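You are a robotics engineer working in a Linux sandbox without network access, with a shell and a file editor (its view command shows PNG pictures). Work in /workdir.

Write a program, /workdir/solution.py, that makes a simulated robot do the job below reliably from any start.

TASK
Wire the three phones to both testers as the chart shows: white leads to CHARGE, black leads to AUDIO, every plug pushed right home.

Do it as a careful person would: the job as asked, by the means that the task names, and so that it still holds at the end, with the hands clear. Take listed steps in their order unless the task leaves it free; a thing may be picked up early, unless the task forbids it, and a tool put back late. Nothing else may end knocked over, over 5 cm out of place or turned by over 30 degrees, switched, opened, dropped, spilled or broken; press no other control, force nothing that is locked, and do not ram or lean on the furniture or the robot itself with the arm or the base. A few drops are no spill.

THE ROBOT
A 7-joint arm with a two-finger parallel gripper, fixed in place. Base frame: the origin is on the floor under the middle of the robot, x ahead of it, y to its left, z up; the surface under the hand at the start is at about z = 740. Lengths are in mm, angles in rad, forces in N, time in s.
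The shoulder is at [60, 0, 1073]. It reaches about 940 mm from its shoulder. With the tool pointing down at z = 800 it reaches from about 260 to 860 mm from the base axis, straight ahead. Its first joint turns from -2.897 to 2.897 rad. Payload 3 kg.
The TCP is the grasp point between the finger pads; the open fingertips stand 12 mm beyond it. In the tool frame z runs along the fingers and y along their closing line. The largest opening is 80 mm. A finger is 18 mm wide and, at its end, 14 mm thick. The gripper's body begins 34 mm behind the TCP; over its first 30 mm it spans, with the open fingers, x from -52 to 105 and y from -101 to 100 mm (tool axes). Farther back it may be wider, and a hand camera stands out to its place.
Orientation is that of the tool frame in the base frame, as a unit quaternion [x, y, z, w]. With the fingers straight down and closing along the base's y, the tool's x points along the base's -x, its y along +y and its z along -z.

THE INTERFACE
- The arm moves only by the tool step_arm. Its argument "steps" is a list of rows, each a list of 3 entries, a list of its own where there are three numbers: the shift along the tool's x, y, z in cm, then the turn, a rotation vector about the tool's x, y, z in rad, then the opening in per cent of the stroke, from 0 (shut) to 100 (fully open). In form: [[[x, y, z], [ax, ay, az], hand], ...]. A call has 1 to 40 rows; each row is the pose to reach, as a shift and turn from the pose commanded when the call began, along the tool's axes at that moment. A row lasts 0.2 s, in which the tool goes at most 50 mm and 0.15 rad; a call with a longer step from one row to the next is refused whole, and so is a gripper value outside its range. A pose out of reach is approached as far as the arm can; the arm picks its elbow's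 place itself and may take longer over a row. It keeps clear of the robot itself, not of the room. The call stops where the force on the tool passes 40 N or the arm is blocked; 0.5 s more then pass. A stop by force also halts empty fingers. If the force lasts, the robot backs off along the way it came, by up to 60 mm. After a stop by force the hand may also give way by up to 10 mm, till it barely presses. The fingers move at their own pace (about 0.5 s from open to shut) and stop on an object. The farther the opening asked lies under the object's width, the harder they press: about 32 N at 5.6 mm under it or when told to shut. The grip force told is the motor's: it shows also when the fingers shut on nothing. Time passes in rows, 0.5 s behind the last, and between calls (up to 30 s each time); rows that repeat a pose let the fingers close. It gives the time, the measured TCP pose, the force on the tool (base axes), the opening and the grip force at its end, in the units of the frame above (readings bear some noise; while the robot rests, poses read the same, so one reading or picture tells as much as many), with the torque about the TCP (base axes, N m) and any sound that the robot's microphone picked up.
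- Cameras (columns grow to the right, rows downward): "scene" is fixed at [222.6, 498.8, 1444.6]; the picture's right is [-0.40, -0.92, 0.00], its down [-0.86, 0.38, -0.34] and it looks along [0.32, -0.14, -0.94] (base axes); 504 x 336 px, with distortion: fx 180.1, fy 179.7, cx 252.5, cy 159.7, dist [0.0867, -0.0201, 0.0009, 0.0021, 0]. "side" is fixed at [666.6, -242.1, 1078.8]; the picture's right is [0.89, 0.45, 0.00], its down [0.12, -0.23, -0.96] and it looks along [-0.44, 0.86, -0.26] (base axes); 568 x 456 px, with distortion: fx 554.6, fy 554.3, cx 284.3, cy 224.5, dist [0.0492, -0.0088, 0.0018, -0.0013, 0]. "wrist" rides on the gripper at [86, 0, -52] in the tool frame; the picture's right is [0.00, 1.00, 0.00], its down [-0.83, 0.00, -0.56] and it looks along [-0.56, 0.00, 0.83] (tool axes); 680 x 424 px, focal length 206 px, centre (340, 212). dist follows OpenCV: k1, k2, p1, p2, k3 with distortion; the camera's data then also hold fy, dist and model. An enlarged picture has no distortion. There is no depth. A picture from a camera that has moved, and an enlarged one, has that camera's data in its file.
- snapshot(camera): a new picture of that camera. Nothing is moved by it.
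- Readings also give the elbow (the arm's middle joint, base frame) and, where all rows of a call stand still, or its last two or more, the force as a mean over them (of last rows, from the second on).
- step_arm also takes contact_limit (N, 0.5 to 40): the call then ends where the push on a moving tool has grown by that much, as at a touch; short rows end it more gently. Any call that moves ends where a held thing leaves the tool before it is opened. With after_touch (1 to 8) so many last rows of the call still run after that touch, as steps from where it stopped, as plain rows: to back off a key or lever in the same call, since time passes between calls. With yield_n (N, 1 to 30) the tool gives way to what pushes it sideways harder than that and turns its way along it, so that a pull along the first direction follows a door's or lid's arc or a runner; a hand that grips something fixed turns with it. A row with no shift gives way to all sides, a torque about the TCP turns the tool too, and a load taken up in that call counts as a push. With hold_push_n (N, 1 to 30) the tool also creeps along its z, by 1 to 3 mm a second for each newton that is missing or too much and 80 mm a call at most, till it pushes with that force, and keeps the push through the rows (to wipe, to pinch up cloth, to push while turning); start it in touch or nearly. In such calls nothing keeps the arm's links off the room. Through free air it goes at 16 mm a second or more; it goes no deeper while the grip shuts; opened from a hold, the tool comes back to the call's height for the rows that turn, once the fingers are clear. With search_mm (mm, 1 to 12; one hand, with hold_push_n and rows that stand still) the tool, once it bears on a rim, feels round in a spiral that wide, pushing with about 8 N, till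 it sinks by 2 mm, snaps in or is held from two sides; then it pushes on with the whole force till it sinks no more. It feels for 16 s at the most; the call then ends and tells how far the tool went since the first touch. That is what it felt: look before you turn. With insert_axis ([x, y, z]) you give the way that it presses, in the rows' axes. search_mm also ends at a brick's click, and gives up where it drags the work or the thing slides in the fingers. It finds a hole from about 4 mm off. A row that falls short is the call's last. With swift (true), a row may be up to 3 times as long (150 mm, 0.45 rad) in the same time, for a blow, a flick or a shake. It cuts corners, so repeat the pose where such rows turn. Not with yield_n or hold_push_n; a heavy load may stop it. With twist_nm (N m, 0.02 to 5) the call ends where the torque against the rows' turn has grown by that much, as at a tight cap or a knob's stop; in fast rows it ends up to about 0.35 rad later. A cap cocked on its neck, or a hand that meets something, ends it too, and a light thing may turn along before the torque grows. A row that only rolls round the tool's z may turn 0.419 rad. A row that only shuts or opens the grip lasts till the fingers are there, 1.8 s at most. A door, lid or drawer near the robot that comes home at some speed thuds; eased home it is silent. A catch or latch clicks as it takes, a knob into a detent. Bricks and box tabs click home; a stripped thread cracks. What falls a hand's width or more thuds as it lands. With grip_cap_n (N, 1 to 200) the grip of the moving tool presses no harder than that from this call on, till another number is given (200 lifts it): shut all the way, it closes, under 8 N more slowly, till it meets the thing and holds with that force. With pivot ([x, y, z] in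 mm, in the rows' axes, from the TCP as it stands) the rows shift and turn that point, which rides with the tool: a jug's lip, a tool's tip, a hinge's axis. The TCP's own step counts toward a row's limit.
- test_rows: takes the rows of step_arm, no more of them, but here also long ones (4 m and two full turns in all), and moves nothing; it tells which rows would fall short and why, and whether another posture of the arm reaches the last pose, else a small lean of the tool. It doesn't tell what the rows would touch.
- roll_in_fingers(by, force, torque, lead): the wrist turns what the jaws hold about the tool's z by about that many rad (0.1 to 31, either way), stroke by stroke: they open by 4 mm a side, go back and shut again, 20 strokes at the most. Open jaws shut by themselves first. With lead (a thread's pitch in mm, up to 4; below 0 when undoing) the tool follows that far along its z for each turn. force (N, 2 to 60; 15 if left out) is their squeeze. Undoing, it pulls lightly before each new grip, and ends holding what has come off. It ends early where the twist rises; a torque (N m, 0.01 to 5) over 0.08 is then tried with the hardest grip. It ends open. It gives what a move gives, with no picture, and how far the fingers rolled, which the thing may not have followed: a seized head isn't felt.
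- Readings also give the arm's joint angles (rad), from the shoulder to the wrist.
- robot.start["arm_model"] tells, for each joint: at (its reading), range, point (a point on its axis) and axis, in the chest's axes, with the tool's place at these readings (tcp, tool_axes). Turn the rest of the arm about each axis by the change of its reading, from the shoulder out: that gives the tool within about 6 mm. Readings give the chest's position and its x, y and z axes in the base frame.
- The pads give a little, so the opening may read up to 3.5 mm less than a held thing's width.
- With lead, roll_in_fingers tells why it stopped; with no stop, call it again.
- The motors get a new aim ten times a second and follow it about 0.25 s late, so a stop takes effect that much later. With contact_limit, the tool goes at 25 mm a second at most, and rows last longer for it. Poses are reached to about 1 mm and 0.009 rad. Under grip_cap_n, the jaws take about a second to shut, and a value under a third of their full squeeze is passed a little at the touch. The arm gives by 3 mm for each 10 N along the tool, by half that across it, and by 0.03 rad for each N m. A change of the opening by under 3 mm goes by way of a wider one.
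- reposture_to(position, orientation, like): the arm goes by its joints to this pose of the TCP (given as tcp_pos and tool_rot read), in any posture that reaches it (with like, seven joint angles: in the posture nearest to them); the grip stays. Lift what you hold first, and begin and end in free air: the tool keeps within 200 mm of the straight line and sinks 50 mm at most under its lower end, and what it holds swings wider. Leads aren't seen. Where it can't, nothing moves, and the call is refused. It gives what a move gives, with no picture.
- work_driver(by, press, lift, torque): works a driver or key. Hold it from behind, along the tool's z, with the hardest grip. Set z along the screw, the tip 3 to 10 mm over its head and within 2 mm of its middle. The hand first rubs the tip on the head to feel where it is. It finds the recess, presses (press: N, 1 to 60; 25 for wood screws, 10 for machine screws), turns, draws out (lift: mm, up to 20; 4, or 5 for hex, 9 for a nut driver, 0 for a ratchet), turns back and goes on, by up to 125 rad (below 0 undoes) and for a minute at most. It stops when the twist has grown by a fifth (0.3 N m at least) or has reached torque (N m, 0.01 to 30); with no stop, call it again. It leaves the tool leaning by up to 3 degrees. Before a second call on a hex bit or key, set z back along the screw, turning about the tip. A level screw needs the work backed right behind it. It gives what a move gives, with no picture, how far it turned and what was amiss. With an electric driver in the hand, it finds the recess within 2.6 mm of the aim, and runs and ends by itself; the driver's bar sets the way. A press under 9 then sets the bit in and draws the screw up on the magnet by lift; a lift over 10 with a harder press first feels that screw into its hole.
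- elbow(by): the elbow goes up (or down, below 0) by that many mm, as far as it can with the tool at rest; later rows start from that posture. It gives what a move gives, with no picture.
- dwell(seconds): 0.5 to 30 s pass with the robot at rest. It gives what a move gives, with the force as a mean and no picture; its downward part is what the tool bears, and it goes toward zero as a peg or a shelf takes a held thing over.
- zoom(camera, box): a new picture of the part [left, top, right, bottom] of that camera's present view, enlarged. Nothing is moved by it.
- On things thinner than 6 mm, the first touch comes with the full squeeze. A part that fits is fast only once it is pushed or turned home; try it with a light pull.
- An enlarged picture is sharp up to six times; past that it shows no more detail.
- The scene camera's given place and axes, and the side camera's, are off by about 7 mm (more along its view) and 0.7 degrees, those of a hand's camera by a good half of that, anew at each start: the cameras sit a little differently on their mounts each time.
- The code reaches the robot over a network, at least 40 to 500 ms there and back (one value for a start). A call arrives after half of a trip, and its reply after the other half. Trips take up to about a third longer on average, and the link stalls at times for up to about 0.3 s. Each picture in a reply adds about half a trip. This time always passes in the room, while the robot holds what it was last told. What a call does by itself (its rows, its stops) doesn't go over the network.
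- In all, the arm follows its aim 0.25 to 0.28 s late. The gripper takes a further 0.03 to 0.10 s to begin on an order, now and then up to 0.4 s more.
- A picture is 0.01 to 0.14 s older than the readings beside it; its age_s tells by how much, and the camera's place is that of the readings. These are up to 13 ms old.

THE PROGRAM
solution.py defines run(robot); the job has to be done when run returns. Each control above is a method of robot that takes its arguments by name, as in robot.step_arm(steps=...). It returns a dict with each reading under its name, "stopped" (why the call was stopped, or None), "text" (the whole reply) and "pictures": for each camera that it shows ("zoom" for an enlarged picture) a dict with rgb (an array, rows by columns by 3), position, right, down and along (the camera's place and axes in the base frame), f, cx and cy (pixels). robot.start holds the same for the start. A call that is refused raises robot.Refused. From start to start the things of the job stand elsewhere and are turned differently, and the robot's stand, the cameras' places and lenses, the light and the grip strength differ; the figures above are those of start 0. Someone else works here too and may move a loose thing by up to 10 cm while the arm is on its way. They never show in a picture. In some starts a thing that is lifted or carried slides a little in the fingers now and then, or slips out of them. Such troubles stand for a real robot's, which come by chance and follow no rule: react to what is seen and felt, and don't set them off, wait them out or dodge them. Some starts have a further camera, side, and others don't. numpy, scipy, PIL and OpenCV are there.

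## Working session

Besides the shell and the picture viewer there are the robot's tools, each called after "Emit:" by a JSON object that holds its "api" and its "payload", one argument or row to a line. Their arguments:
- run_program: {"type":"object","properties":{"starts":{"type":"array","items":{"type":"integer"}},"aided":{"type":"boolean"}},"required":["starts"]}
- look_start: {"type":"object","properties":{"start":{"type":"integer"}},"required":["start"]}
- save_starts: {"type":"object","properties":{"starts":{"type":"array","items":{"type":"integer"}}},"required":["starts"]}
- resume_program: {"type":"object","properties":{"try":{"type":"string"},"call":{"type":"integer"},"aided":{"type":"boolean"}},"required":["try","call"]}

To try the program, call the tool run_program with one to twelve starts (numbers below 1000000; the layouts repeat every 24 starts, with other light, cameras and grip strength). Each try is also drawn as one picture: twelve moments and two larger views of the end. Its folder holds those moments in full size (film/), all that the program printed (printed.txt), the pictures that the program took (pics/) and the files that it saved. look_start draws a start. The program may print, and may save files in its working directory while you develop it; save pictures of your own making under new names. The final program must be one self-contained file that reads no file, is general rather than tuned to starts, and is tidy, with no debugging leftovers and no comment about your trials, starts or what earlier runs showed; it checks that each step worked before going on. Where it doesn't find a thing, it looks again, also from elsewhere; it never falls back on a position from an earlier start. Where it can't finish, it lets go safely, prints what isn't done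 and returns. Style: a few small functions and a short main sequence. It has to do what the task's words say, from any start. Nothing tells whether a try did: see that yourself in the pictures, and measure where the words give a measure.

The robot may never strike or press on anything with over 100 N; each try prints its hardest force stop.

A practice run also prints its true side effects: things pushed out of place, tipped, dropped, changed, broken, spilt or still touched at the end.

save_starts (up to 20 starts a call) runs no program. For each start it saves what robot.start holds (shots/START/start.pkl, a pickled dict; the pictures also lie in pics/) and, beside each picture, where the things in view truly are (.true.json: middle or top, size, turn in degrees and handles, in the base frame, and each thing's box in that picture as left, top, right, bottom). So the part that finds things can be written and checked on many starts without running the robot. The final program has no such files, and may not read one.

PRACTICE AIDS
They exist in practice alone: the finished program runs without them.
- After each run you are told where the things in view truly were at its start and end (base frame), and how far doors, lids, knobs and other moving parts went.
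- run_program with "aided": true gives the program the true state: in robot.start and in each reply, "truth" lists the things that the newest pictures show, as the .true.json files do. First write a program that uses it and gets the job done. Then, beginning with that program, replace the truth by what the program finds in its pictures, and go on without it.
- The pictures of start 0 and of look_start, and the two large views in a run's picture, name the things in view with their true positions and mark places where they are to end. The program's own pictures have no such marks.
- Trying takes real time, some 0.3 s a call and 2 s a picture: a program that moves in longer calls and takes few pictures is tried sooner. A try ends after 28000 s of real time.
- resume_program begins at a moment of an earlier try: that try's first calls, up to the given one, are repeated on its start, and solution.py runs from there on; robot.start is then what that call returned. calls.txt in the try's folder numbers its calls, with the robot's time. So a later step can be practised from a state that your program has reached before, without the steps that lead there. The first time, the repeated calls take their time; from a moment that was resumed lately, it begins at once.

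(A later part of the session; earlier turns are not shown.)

```bash
cd /workdir && cat src/20_rig.py src/30_leads.py
```

```text
# ---------------------------------------------------------------- the rig and its chart

def colours(rgb):
    r, g, b = cv2.split(cv2.GaussianBlur(rgb, (0, 0), 0.8).astype(np.float32) + 6)
    return {"green": ramp(g / np.maximum(r, b), 1.05, 1.25),
            "navy": ramp(b / r, 0.7, 0.85) * ramp(g / b, 1.25, 1.1) * ramp(g, 140, 100),
            "phone": ramp(r / g, 2.0, 2.6) * ramp(b / g, 0.6, 0.8) + ramp(b / r, 1.3, 1.7)
                     + ramp(g / b, 2.4, 3.2) * ramp(g / r, 0.68, 0.76),
            "wood": ramp(r / b, 1.5, 1.9) * ramp(r / g, 2.0, 1.8) * ramp(r / g, 1.1, 1.2)}


def match_rig(view, xs, ys, yaws, z):
    """(score, origin, yaw) of the rig's pose whose coloured parts fit the view best."""
    maps = colours(view.rgb)
    tester = np.vstack([grid([4, 33, 70, 112], [-48, 48], [70]), grid([75, 112], [0], [70]),
                        grid([0], [-48, 48], [6, 45]), grid([0], [0], [26])])
    phone = np.vstack([grid([0], [-25, -12, 14], [38]), grid([86, 104], [-18, 18], [43])])
    marks = [("green", tester - TESTER_Y * Y, 0.35), ("navy", tester + TESTER_Y * Y, 0.2),
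             ("phone", np.vstack([phone + k * PHONE_PITCH * Y for k in (-1, 0, 1)]), 0.35),
             ("wood", grid([-15], np.arange(-240, 241, 60), [0]), 0.1)]
    origins, found = grid(xs, ys, [z]), []
    for yaw in yaws:
        score = np.prod([(0.02 + view.sample(origins[:, None] + points @ turn(Z, yaw).T, maps[name],
                                             cv2.BORDER_CONSTANT).mean(1)) ** weight
                         for name, points, weight in marks], axis=0)
        found.append((score.max(), origins[score.argmax()], yaw))
    return max(found, key=lambda f: f[0])


def locate_rig(view, z):
    wide = np.arange(-480, 481, 12)
    facing = bearing_of(view.axes[:, 2])
    x, y, _ = view.eye + turn(Z, facing) @ (330 * X)
    _, (x, y, _), yaw = match_rig(view, x + wide, y + wide, facing + np.radians(np.arange(-70, 71, 5)), z)
    near = np.arange(-21, 22, 3)
    return match_rig(view, x + near, y + near, yaw + np.radians(np.arange(-5, 5.1, 0.5)), z)


def swing_to(hand, bearing, radius, height):
    """Go on an arc round the robot, facing outward."""
    now = bearing_of(hand.pos - hand.shoulder)
    arc = [np.array([hand.shoulder[0] + radius * np.cos(a), hand.shoulder[1] + radius * np.sin(a), height])
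           for a in np.linspace(now, bearing, 2 + int(abs(bearing - now) / 0.3))]
    hand.go(*arc[:-1], (arc[-1], tool_axes(bearing)), opening=80, rest=2)


def find_rig(hand):
    """Set the hand's frame on the rig, roughly: look from before it until the estimate settles."""
    first = bearing_of(hand.pos - hand.shoulder)
    for bearing in (0.6 * first, 0.0, 0.8, -0.8, 1.5, -1.5):
        swing_to(hand, bearing, 420, BENCH_HEIGHT + 320)
        score, origin, yaw = locate_rig(hand.look(), BENCH_HEIGHT)
        for _ in range(4):
            if score < 0.25:
                break
            hand.set_frame(origin, yaw)
            hand.go((np.array([-130.0, 0, 260]), tool_axes(0, 0.15)), rest=2)
            score, shift, more = locate_rig(hand.look(), 0)
            origin, yaw = hand.origin + hand.axes @ shift, yaw + more
            if score > 0.5 and np.linalg.norm(shift) < 25 and abs(more) < 0.08:
                hand.set_frame(origin, yaw)
                return
        hand.set_frame(np.zeros(3), 0)
    raise Trouble("the rig was not found")


def peak(scores, row, col):
    """The place of a maximum, to a fraction of a cell."""
    def offset(a, b, c):
        return 0.5 * (a - c) / min(a - 2 * b + c, -1e-9)
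    if not (0 < row < scores.shape[0] - 1 and 0 < col < scores.shape[1] - 1):
        return np.array([row, col], float)
    return np.array([row + offset(*scores[row - 1:row + 2, col]), col + offset(*scores[row, col - 1:col + 2])])


def spot_sockets(view, reach, cell=0.2):
    """[(socket, pixel)] of the pale socket rims, sought up to `reach` from where they should be."""
    pale, scores = view.rgb.min(2).astype(np.float32), {}
    for socket in SOCKETS:
        if view.shows(mouth(socket), 25):
            w, h = np.divide(SOCKET_RIM[socket[0]], 2)
            u, v = np.meshgrid(span(w + 1.2, cell), span(h + 1.2, cell))
            out = np.hypot(u, v) - w if socket[0] == "jack" else np.maximum(abs(u) - w, abs(v) - h)
            rim = np.exp(-((out + 0.3) / 0.45) ** 2).astype(np.float32)
            face = view.sample(sheet(mouth(socket), Y, Z, span(u.max() + reach, cell), span(v.max() + reach, cell)), pale)
            scores[socket] = cv2.matchTemplate(face, rim, cv2.TM_CCOEFF_NORMED)
    if not scores:
        return []
    together = sum(ndimage.maximum_filter(s, 7).clip(0) ** 2 for s in scores.values())
    row, col = np.unravel_index(ndimage.gaussian_filter(together, 2).argmax(), together.shape)
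    rows, cols = np.indices(together.shape)
    found = []
    for socket, score in scores.items():
        best = np.unravel_index(np.where(np.hypot(rows - row, cols - col) < 9, score, -1).argmax(), score.shape)
        if score[best] > 0.55:
            dz, dy = (peak(score, *best) - score.shape[0] // 2) * cell
            found.append((socket, view.project(mouth(socket) + dy * Y + dz * Z)))
    return found


def fit_rig(hand, views, reach):
    """Fit the rig's pose and the camera's mount to the sockets in the views; the errors in mm."""
    spots = [spot_sockets(view, reach) for view in views]
    origin, yaw = hand.origin, bearing_of(hand.axes[:, 0])

    def errors(p):
        out = []
        for view, found in zip(views, spots):
            view.place(p[3:], origin + lifted(p, 0), turn(Z, yaw + p[2]))
            out += [(view.project(mouth(s)) - pixel) * np.linalg.norm(mouth(s) - view.eye) / view.f
                    for s, pixel in found]
        return np.concatenate(out + [p[3:6] * 0.01, p[6:] * 8])

    fit = least_squares(errors, np.r_[np.zeros(3), hand.mount], loss="cauchy", f_scale=reach / 10,
                        x_scale=[1, 1, 0.005, 1, 1, 1, 0.005, 0.005, 0.005])
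    hand.mount = fit.x[3:]
    hand.set_frame(origin + lifted(fit.x, 0), yaw + fit.x[2])
    return np.linalg.norm(errors(fit.x)[:-6].reshape(-1, 2), axis=1)


def calibrate(hand):
    """Find the rig exactly, and the camera's true mount with it; gives the views taken."""
    views = []
    for extra in (0, 15, 30):
        for y, heading, lean, back, up in ((198, 0, 0.3, 70, 50), (190, 0.6, 0.1, 75, 55), (50, -0.5, -0.1, 65, 70),
                                           (-50, 0.55, -0.15, 65, 70), (-190, -0.55, 0, 75, 55), (-198, 0, 0.25, 70, 50)):
            target = np.array([0, y, SOCKET_HEIGHT])
            pos = target + turn(Z, heading) @ [-back - extra, 0, up + extra]
            hand.go((pos, tool_axes(heading, lean)), opening=80, rest=3)
            views.append(hand.look(target, 3))
        for reach in (14, 7, 4, 2):
            errors = fit_rig(hand, views, reach)
        if (errors < 0.4).sum() >= max(15, 0.75 * len(errors)):
            return views
    raise Trouble("the sockets could not be measured")


def glyph(view, points):
    """The pale character in the middle of a patch, cut out and brought to one size."""
    patch = view.sample(points, view.rgb.min(2))
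    _, ink = cv2.threshold(patch, 0, 1, cv2.THRESH_BINARY | cv2.THRESH_OTSU)
    count, labels, stats, middles = cv2.connectedComponentsWithStats(ink)
    off_middle = np.linalg.norm(middles - np.divide(ink.shape[::-1], 2), axis=1) / ink.shape[0]
    k = max(range(1, count), key=lambda i: stats[i, 4] * (off_middle[i] < 0.25), default=0)
    left, top, w, h, _ = stats[k]
    cut = cv2.resize((labels == k)[top:top + h, left:left + w].astype(np.float32), (24, 32))
    cut = cv2.GaussianBlur(cut, (0, 0), 1.2).ravel()
    return unit(cut - cut.mean())


def best_order(scores):
    """For each row of a square table its column, and how clearly that beats the next best order."""
    ranked = sorted((sum(scores[i][j] for i, j in enumerate(order)), order)
                    for order in itertools.permutations(range(len(scores))))
    return ranked[-1][1], ranked[-1][0] - ranked[-2][0]


def read_chart(hand, views):
    """The six links, each a pair (tester socket, phone socket)."""
    def label(socket):
        at = mouth(socket) + 14.5 * Z
        view = max((v for v in views if v.shows(at, 45)), key=lambda v: unit(at - v.eye)[0])
        return glyph(view, sheet(at, -Y, -Z, np.arange(-10, 10, 0.2), np.arange(-8, 8, 0.2)))

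    up = turn(Y, CHART_LEAN) @ Z
    board = sheet(CHART_FOOT * X, -Y, up, np.arange(-70, 71), np.arange(260, 50, -1))
    for back, height in ((160, 230), (190, 210), (130, 260)):
        hand.travel(np.array([-back, 0.0, height]), tool_axes(0, 0.25), 80)
        view = hand.look(np.array([130, 0, 95]), 2.4)
        r, g, b = cv2.split(view.rgb.astype(np.float32))
        tints = [(r - g).clip(0), (b - r).clip(0), (g - b).clip(0)]
        cells = [cv2.blur(view.sample(board, tint), (96, 36)) for tint in tints]
        rows = [board[np.unravel_index(cell.argmax(), cell.shape)] for cell in cells]
        phones, sure = best_order([[view.sample(sheet([0, y, 38], Y, Z, [-32, -18, -12, 12, 22], [-2, 0, 2]), tint).mean() / 50
                                    for _, y in PHONE_USB] for tint in tints])
        links = []
        for side, tester, phone in ((1, CHARGE, PHONE_USB), (-1, AUDIO, PHONE_JACK)):
            printed = [glyph(view, sheet(row + side * CHART_COLUMN * Y, -Y, -up, np.arange(-20, 20, 0.4),
                                         np.arange(-17, 17, 0.4))) for row in rows]
            order, margin = best_order(np.array(printed) @ np.array([label(s) for s in tester]).T)
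            links += [(tester[i], phone[j]) for i, j in zip(order, phones)]
            sure = min(sure, margin)
        if sure > 0.2 and np.diff(sorted(row[2] for row in rows)).min() > 25:
            return links
    raise Trouble("the chart could not be read")


# ---------------------------------------------------------------- plugs and cables

@dataclass(eq=False)
class Plug:
    """A loose plug: its body's front, where it points, its middle's height, and how well it was seen."""
    kind: str
    front: np.ndarray
    heading: float
    z: float = 3.5
    score: float = 0.0

    def behind(self, distance):
        return self.front - distance * towards(self.heading)

    @property
    def grip(self):
        return self.behind(GRIP_BACK)

    @property
    def root(self):
        return self.behind(BUILDS[self.kind].length + BOOT)

    def overlaps(self, other):
        along, across = turn(Z, -self.heading)[:2, :2] @ (other.behind(11) - self.behind(11))
        return abs(along) < 18 and abs(across) < 0.8 * BUILDS[self.kind].width

    def moved(self, other):
        """How far this pose is from another's, in mm."""
        return np.linalg.norm(self.front - other.front) + 30 * abs(wrap(self.heading - other.heading))


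class TopView:
    """Maps of how white and how black things stand out from the bench, on a level plane."""

    def __init__(self, low, high, cell, z=3.5):
        self.low, self.cell, self.z = np.array(low, float), cell, z
        self.size = tuple(int(n) for n in (high - self.low) / cell)
        self.maps = {name: np.zeros(self.size[::-1], np.float32) for name in ("white", "black", "seen")}
        self.maps["eye"] = np.zeros((*self.size[::-1], 3), np.float32)

    def flatten(self, view):
        """The view laid on the plane, and where that shows the bench rather than the rig."""
        corners = np.float32([(0, 0), (1, 0), (1, 1), (0, 1)]) * 50
        seen = np.float32([*view.eye[:2] + 100 * view.axes[:2, 2] - self.low]) / self.cell + corners
        pixels = view.project(np.c_[self.low + seen * self.cell, [self.z] * 4])
        warp = cv2.getPerspectiveTransform(np.float32(pixels), np.float32(seen))
        shown = cv2.warpPerspective(np.ones(view.rgb.shape[:2], np.uint8), warp, self.size, flags=cv2.INTER_NEAREST)
        for low, high in RIG_BOXES + [[-1.5], [1.5]]:
            box = grid(*zip(low, high))
            box[:, 2] = box[:, 2].clip(0, view.eye[2] - 30)
            hidden = view.eye + (box - view.eye) * (view.eye[2] - self.z) / (view.eye[2] - box[:, 2:])
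            cv2.fillConvexPoly(shown, cv2.convexHull(np.int32((hidden[:, :2] - self.low) / self.cell)), 0)
        return cv2.warpPerspective(view.rgb, warp, self.size, borderMode=cv2.BORDER_REPLICATE), shown > 0

    def add(self, view, afresh=False):
        """Fill in what this view shows; what earlier ones showed stays, unless it is to be drawn afresh."""
        rgb, shown = self.flatten(view)
        skip = round(3 / self.cell)
        nearest = ndimage.distance_transform_edt(~shown[::skip, ::skip], return_distances=False, return_indices=True)
        mirrored = [np.clip(2 * n - i, 0, len(i.swapaxes(0, k)) - 1) for k, (n, i) in enumerate(zip(nearest, np.indices(nearest.shape[1:])))]
        ground = cv2.resize(cv2.medianBlur(rgb[::skip, ::skip][tuple(mirrored)], 21), self.size)
        new = shown & (afresh | (self.maps["seen"] == 0))
        r, _, b = ((rgb[new] + 4.0) / (ground[new] + 4.0)).T
        self.maps["white"][new] = ramp(b, 1.1, 1.6) * ramp(b / r, 1.1, 1.35)
        self.maps["black"][new] = ramp(r / np.sqrt(b / r), 0.6, 0.36) * ramp(b / r, 0.98, 1.2)
        self.maps["eye"][new | (self.maps["seen"] == 0)] = view.eye
        self.maps["seen"][new] = 1
        return self.derive()

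    def derive(self):
        """From the colour maps: where the bench is taken, and where a cable of each colour may run."""
        self.maps["taken"] = np.float32(np.maximum(self.maps["white"], self.maps["black"]) > 0.6)
        for colour, other, full in (("white", "black", 0.65), ("black", "white", 0.55)):
            cable = ramp(cv2.GaussianBlur(self.maps[colour], (0, 0), 1.3 / self.cell), 0, full)
            unknown = np.maximum(1 - self.maps["seen"], cv2.dilate(self.maps[other], None))
            self.maps[colour + " way"] = np.maximum(3 * cable, 2.3 * unknown)
        return self

    def at(self, name, points):
        """The values of a map at an array of points."""
        cells = ((points - self.low) / self.cell).astype(np.float32)
        rows = np.resize(cells, (cells.size // 2000 + 1, 1000, 2))
        return cv2.remap(self.maps[name], rows, None, cv2.INTER_LINEAR).ravel()[:cells.size // 2].reshape(cells.shape[:-1])

    def eye(self, point):
        """From where the map was seen at a point."""
        column, row = np.clip((point - self.low) / self.cell, 0, np.subtract(self.size, 1)).astype(int)
        return self.maps["eye"][row, column]

    def flat(self, points, eye):
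        """Where points in space show on the map."""
        rays = points - eye
        return eye[:2] + rays[..., :2] * (self.z - eye[2]) / rays[..., 2:]

    def draw(self, name, points, width, value):
        cells = np.int32((np.asarray(points) - self.low) / self.cell)
        cv2.polylines(self.maps[name], [cells], False, value, int(width / self.cell))


def stereo(views, middle, z):
    """From two views side by side: a map of what lies at height z, and of what hangs in the "air" over it."""
    tops = [TopView(middle - 120, middle + 120, 0.5, z).add(view) for view in views]
    left, right = (top.maps for top in tops)
    disc = cv2.getStructuringElement(cv2.MORPH_ELLIPSE, (5, 5))
    filled = [np.max([m["white"], m["black"], 1 - m["seen"]], axis=0) for m in (left, right)]
    lying = np.minimum(*(cv2.dilate(f, disc) for f in filled))
    hanging = [m["taken"] * (cv2.dilate(lying * m["seen"], disc) < 0.5) for m in (left, right)]
    near = tops[0]

    def layer(view, image, height):
        scale = (view.eye[2] - z) / (view.eye[2] - height)
        warp = np.c_[scale * np.eye(2), (1 - scale) * (view.eye[:2] - near.low) / near.cell]
        return cv2.warpAffine(image, warp, near.size, flags=cv2.WARP_INVERSE_MAP)

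    near.maps = {name: np.minimum(np.minimum(*filled), np.maximum(left[name], right[name])) for name in ("white", "black")}
    near.maps["seen"] = np.maximum(left["seen"], right["seen"])
    near.maps["air"] = np.max([np.minimum(*map(layer, views, images, [height] * 2))
                               for images in ((hanging[0], right["taken"]), (left["taken"], hanging[1]))
                               for height in np.arange(z + 8, max(z + 20, 44), 2)], axis=0)
    near.derive().maps["taken"] = np.float32(lying * np.maximum(left["taken"], right["taken"]) > 0.6)
    return near


def plug_scores(top, kind, middles, headings, margin):
    """How well a plug's upper face fits at each pose: filled `margin` inside it, empty that far outside."""
    build, eye = BUILDS[kind], top.eye(middles[0, :2])
    ahead, left = (np.c_[towards(headings + angle), 0 * headings] for angle in (0, np.pi / 2))
    face = 0 if kind == "jack" else 0.4 * build.height

    def mean(us, vs, up=face):
        u, v = (a.reshape(-1, 1, 1) for a in np.meshgrid(us, vs))
        return top.at(build.colour, top.flat(middles + up * Z + u * ahead + v * left, eye)).mean(0)

    def outside(us, vs):
        return np.minimum(mean(us, vs), mean(us, vs, face - 0.7 * build.height))

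    end, half, both = build.length / 2, build.width / 2, np.array([-1, 1])
    along, across = np.linspace(3 - end, end - 3, 6), (half - 1.5) * both
    body = mean(along, [margin - half, 0, half - margin])
    sides = (outside(along, [-half - margin]) + outside(along, [half + margin])) / 2
    nose = mean([end - margin], [*across, 0]) - outside([end + margin, end + 3.5], (half - 0.5) * both)
    tail = mean([margin - end], across) - outside([-end - margin, -end - 5], max(half - 1.5, 4.2) * both)
    stub = mean(-end - np.array([2, 6, 10, 14, 18]), [0], 0)
    beyond = mean(end + build.tip + np.array([2, 5, 8]), 1.5 * both)
    return np.sqrt(stub) * body * (0.45 * (body - sides) + 0.3 * nose + 0.25 * tail - 0.2 * beyond).clip(0)


def fit_plug(tops, plug, margin, shifts, turns, rises=(0,), eye=None):
    """The best pose on a grid of changes; rises go along the line of sight from `eye`."""
    half, middle = BUILDS[plug.kind].length / 2, lifted(plug.behind(BUILDS[plug.kind].length / 2), plug.z)
    sight = Z if eye is None else (eye - middle) / (eye[2] - plug.z)
    dx, dy, dh, dz = (a.ravel() for a in np.meshgrid(shifts, shifts, turns, rises))
    middles, headings = middle + np.c_[dx, dy, 0 * dz] + dz[:, None] * sight, plug.heading + dh
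    scores = np.mean([plug_scores(top, plug.kind, middles, headings, margin) for top in tops], axis=0)
    k = scores.argmax()
    front = middles[k, :2] + half * towards(headings[k])
    return Plug(plug.kind, front, wrap(headings[k]), middles[k, 2], scores[k])


def trace(top, colour, start, heading, length, beam=600):
    """Smooth ways along a cable: for each step their (points, headings, costs, parents)."""
    changes = np.array([0, 0.012, -0.012, 0.035, -0.035, 0.08, -0.08, 0.2, -0.2])
    offsets = grid([-1.5, 0, 1.5], [0], [-0.12, -0.06, 0, 0.06, 0.12])
    points = start + offsets[:, :1] * towards(heading + np.pi / 2)
    headings, costs, bends = heading + offsets[:, 2], np.zeros(15), np.zeros(15)
    steps = [(points, headings, costs, np.zeros(15, int))]
    for _ in range(int(length / TRACE_STEP)):
        parent, change = (a.ravel() for a in np.meshgrid(np.arange(len(points)), changes))
        jolt = change / (0.012 + 0.25 * abs(bends[parent]))
        bends = (bends[parent] + change).clip(-0.6, 0.6)
        points = points[parent] + TRACE_STEP * towards(headings[parent] + bends / 2)
        headings = headings[parent] + bends
        costs = costs[parent] + 3 - top.at(colour + " way", points) + np.log1p(jolt ** 2 / 4) + 2 * bends ** 2
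        keep = costs.argsort()
        keep = keep[costs[keep] < costs[keep[0]] + 45]
        cells = np.round(np.c_[points, headings / 0.04, bends / 0.04][keep]) @ [1e9, 1e6, 1e3, 1]
        keep = keep[np.sort(np.unique(cells, return_index=True)[1])]
        areas = np.round(np.c_[points / 6, headings / 0.4][keep]) @ [1e6, 1e3, 1]
        by_area = np.argsort(areas, kind="stable")
        rank = np.arange(len(keep)) - np.searchsorted(areas[by_area], areas[by_area])
        keep = keep[np.sort(by_area[rank < 20])[:beam]]
        points, headings, costs, bends = points[keep], headings[keep], costs[keep], bends[keep]
        steps.append((points, headings, costs, parent[keep]))
    return steps


def cable_of(top, plug, length):
    """Points along the first stretch of a plug's cable, and its headings there toward the plug."""
    way, index = [], 0
    for points, _, _, parents in trace(top, BUILDS[plug.kind].colour, plug.root, plug.heading + np.pi, length, 100)[::-1]:
        way.insert(0, points[index])
        index = parents[index]
    return np.array(way), bearing_of(-np.gradient(way, axis=0).T)


def find_plugs(top, colour):
    """The plugs of a colour on the bench. Where a cable seems to run on from its nose, a plug is less likely."""
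    mass = cv2.GaussianBlur(top.maps[colour], (0, 0), 3.5 / top.cell)
    lumps = top.low + np.argwhere((mass == ndimage.maximum_filter(mass, 7)) & (mass > 0.5))[:, ::-1] * top.cell
    found = []
    for lump, (kind, build) in itertools.product(lumps[lumps[:, 0] > BENCH_FRONT - 15], BUILDS.items()):
        if build.colour == colour:
            plug = fit_plug([top], Plug(kind, lump + [build.length / 2, 0], 0.0), 1.8, span(6, 2), span(np.pi, 0.15))
            found.append(fit_plug([top], plug, 1.4, span(3, 0.75), span(0.12, 0.04)))
    plugs = []
    for plug in sorted(found, key=lambda p: -p.score):
        if plug.score > 0.33 and not any(p.overlaps(plug) for p in plugs):
            ring = plug.front + np.array([5, 7, 9, 11])[:, None, None] * towards(plug.heading + span(1.4, 0.1))
            runs_on = np.maximum(top.at(colour, ring), 1 - top.at("seen", ring)).max(1).min()
            plugs.append(replace(plug, score=plug.score * (1 - runs_on / 4)))
    return plugs


def join_costs(top, plug, ends):
    """For each end (its root and heading on the map), how poorly a cable leads there from the plug."""
    steps = trace(top, BUILDS[plug.kind].colour, plug.root, plug.heading + np.pi, CABLE_LENGTH + 70)
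    return [min((costs + (np.linalg.norm(points - root, axis=1) - 3).clip(0) / 2 + 5 * abs(wrap(headings - heading))).min()
                + ((n * TRACE_STEP - CABLE_LENGTH) / 25) ** 2
                for n, (points, headings, costs, _) in enumerate(steps) if n * TRACE_STEP > CABLE_LENGTH - 90)
            for root, heading in ends]


def patch(points, heading, us, vs):
    """For each point a grid round it, `us` along the heading and `vs` across."""
    u, v = (a.reshape(-1, 1) for a in np.meshgrid(us, vs))
    return np.asarray(points)[..., None, :] + u * towards(heading) + v * towards(heading + np.pi / 2)


def clutter(top, point, heading, width, name="taken"):
    """The area of things (mm²) where the fingers come down beside something that wide."""
    across = width / 2 + np.arange(2.5, GRIP_PLAY + FINGER_THICKNESS + 1)
    return top.at(name, patch(point, heading, span(10, 1), np.r_[across, -across])).sum()
```

```bash
cd /workdir && cat src/40_plan.py
```

```text
# ---------------------------------------------------------------- which plug goes where

def camera_pose(eye, lean):
    rot = tool_axes(0, lean)
    return np.array(eye, float) - rot @ CAMERA_PLACE, rot


def look_down(hand, point, height, zoom, sides=(0,), upright=0.0):
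    """Pictures of a point from as nearly above it as the arm can get, `sides` to its left."""
    for slope in (0, 0.15, 0.3, 0.45, 0.7, 1.1):
        lean = min(np.arctan(slope) - upright, 0.3)
        poses = [camera_pose(point + [-slope * height, side, height], lean) for side in sides]
        if all(hand.can(*pose) for pose in poses):
            break
    views = []
    for pose in poses:
        hand.travel(*pose, opening=0)
        views.append(hand.look(point, zoom))
    return views


def loose_plugs(top, seated, doubts):
    """The likeliest plugs for the empty sockets, the colours that fall short, and whether there are more."""
    found = [next((checked for seen, checked in doubts if seen.kind == plug.kind and seen.moved(plug) < 8), plug)
             for colour in ("white", "black") for plug in find_plugs(top, colour)]
    plugs, short, more = [], set(), False
    for kind, build in BUILDS.items():
        due = sum(s[0] == kind and s not in seated for s in SOCKETS)
        likely = sorted((p for p in found if p.kind == kind and p.score > 0.27), key=lambda p: -p.score)
        plugs += likely[:due + min(due, 2)]
        short |= {build.colour} if sum(p.score > 0.58 for p in likely) < due else set()
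        more |= any(p.score > 0.7 for p in likely[due:])
    return plugs, short, more


def survey(hand, seated, doubts, y):
    """A map of the bench seen from above `y`, and beside the testers too if plugs are missing."""
    top = TopView((-400, -372), (150, 430), 1.0)
    hand.travel(*camera_pose((-200, y, 305), -0.27), opening=0)
    for box in ((60, 140, 350, 321), (330, 140, 620, 321), (215, 0, 465, 156), (0, 0, 250, 156), (430, 0, 680, 156)):
        top.add(hand.look(box=box))
    plugs, short, more = loose_plugs(top, seated, doubts)
    for side in (1, -1) if "white" in short else (-1, 1):
        if short:
            hand.travel(*camera_pose((-200, side * 270, 280), 0.2), opening=0)
            top.add(hand.look(np.array([30, side * 340, 0]), 5), afresh=True)
            plugs, short, more = loose_plugs(top, seated, doubts)
    return top, plugs, more


def pairings(ends, most):
    """All ways to make up to so many pairs of the ends."""
    if len(ends) < 2 or most == 0:
        yield []
        return
    yield from pairings(ends[1:], most)
    for k in range(1, len(ends)):
        yield from ([(ends[0], ends[k])] + rest for rest in pairings(ends[1:k] + ends[k + 1:], most - 1))


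def kind_of(end):
    return end.kind if isinstance(end, Plug) else end[0]


def memory_cost(pair, known):
    """How far the two ends are from having been one lead at the last look."""
    def change(now, before):
        if isinstance(now, Plug) and isinstance(before, Plug) and now.kind == before.kind:
            return min(now.moved(before) / 4, 16)
        return 0 if now == before else 20
    return min((change(pair[0], a) + change(pair[1], b) for lead in known for a, b in (lead, lead[::-1])), default=20)


def fold_cost(a, b):
    """How unlike two plugs lie to those of a folded lead: side by side, the same way round."""
    if not isinstance(b, Plug):
        return 10
    apart, ahead = b.front - a.front, unit(towards(a.heading) + towards(b.heading))
    return min((abs(np.linalg.norm(apart) - 42) + abs(apart @ ahead)) / 5 + 10 * abs(wrap(a.heading - b.heading)), 16)


def pair_up(top, plugs, links, seated, known):
    """The leads, each a loose plug and its other end: a loose plug, or the socket that it is in."""
    def on_map(end):
        if isinstance(end, Plug):
            return end.root, end.heading
        root = mouth(end) - (BUILDS[end[0]].length + BOOT) * X
        return top.flat(root, top.eye(root[:2])), 0.0

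    leads = []
    for kinds in ({"wide", "slim"}, {"jack"}):
        due = [link for link in links if kind_of(link[0]) in kinds and not seated.issuperset(link)]
        ends = [plug for plug in plugs if plug.kind in kinds] + [s for link in due for s in link if s in seated]
        costs = {}
        for k, a in enumerate(ends):
            mates = [b for b in ends[k + 1:] if {kind_of(a), kind_of(b)} == kinds]
            if mates and isinstance(a, Plug):
                for b, cost in zip(mates, join_costs(top, a, [on_map(b) for b in mates])):
                    doubt = sum(25 * max(0.75 - end.score, 0) for end in (a, b) if isinstance(end, Plug))
                    costs[a, b] = min(0.6 * cost, 22) + min(memory_cost((a, b), known), 20) + fold_cost(a, b) + doubt - 52
        leads += min(pairings(ends, len(due)), key=lambda pairs: sum(costs.get(pair, np.inf) for pair in pairs))
    return leads


def covers(way, plug, clear=40):
    """How much a cable along these points would hinder a grip on the plug."""
    return ramp(np.linalg.norm(way - plug.grip, axis=1).min(), clear, 0.45 * clear)


def plugged_way(first, second):
    """Roughly where a lead will lie between two sockets."""
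    t = np.linspace(0, 1, 50)[:, None]
    depth = 4 / 3 * np.sqrt(max(CABLE_LENGTH ** 2 - 1.3 * (first[1] - second[1]) ** 2, 0)) / 2
    loop = np.c_[-32 - 3 * depth * t * (1 - t), first[1] + (second[1] - first[1]) * t * t * (3 - 2 * t)]
    return np.r_[[(-12, first[1])], loop, [(-12, second[1])]]


def first_move(top, lead, link, misses):
    """(cost, plug, socket): the better way to begin a link with a lead that lies loose."""
    moves = []
    for (a, b), (first, second) in itertools.product((lead, lead[::-1]), (link, link[::-1])):
        if a.kind == first[0]:
            sweep = np.linspace((-70, first[1]), (a.behind(230) + b.behind(230)) / 2, 30)
            cost = (covers(sweep, b) + (abs(a.front[1] - first[1]) + abs(b.front[1] - second[1])) / 400
                    + 0.5 * ramp(clutter(top, a.grip, a.heading, BUILDS[a.kind].width + 4), 10, 40)
                    + sum(0.3 for miss in misses if np.linalg.norm(miss.pos[:2] - a.grip) < 20))
            moves.append((cost, a, first))
    return min(moves, key=lambda move: move[0], default=(np.inf, None, None))


def odd_move(plugs, links, seated):
    """For want of a whole lead: the likeliest plug and a socket of its kind, of a begun link if there is one."""
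    sockets = [s for link in sorted(links, key=seated.isdisjoint) for s in link if s not in seated]
    for plug, socket in itertools.product(sorted(plugs, key=lambda p: -p.score), sockets):
        if plug.kind == socket[0]:
            return plug, socket
    raise Trouble("no plug was found for the empty sockets")


def next_move(top, leads, links, seated, misses):
    """The plug to take next and its socket: a begun link first, else so that cables cover few loose plugs."""
    for plug, end in leads:
        if not isinstance(end, Plug):
            return plug, next(s for link in links if end in link for s in link if s != end)
    links = [link for link in links if not seated.intersection(link)]
    moves = {(lead, link): first_move(top, lead, link, misses) for lead in leads for link in links}
    moves = {key: move for key, move in moves.items() if move[1]}
    hinder = {(link, lead): sum(covers(plugged_way(*link), plug) for plug in lead) for lead in leads for link in links}
    lying = {lead: np.vstack([np.r_[np.linspace(p.behind(-12), p.root, 9), cable_of(top, p, 150)[0]] for p in lead])
             for lead in leads}
    beside = {(other, lead): sum(covers(lying[other], plug, 26) for plug in lead) for lead in leads for other in leads}

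    @functools.cache
    def best(leads, links):
        options = [(move[0] + sum(hinder[link, other] + beside[other, lead] for other in leads - {lead})
                    + best(leads - {lead}, links - {link})[0], move[1:])
                   for (lead, link), move in moves.items() if lead in leads and link in links]
        return min(options, key=lambda option: option[0], default=(0, None))

    return best(frozenset(leads), frozenset(links))[1]
```

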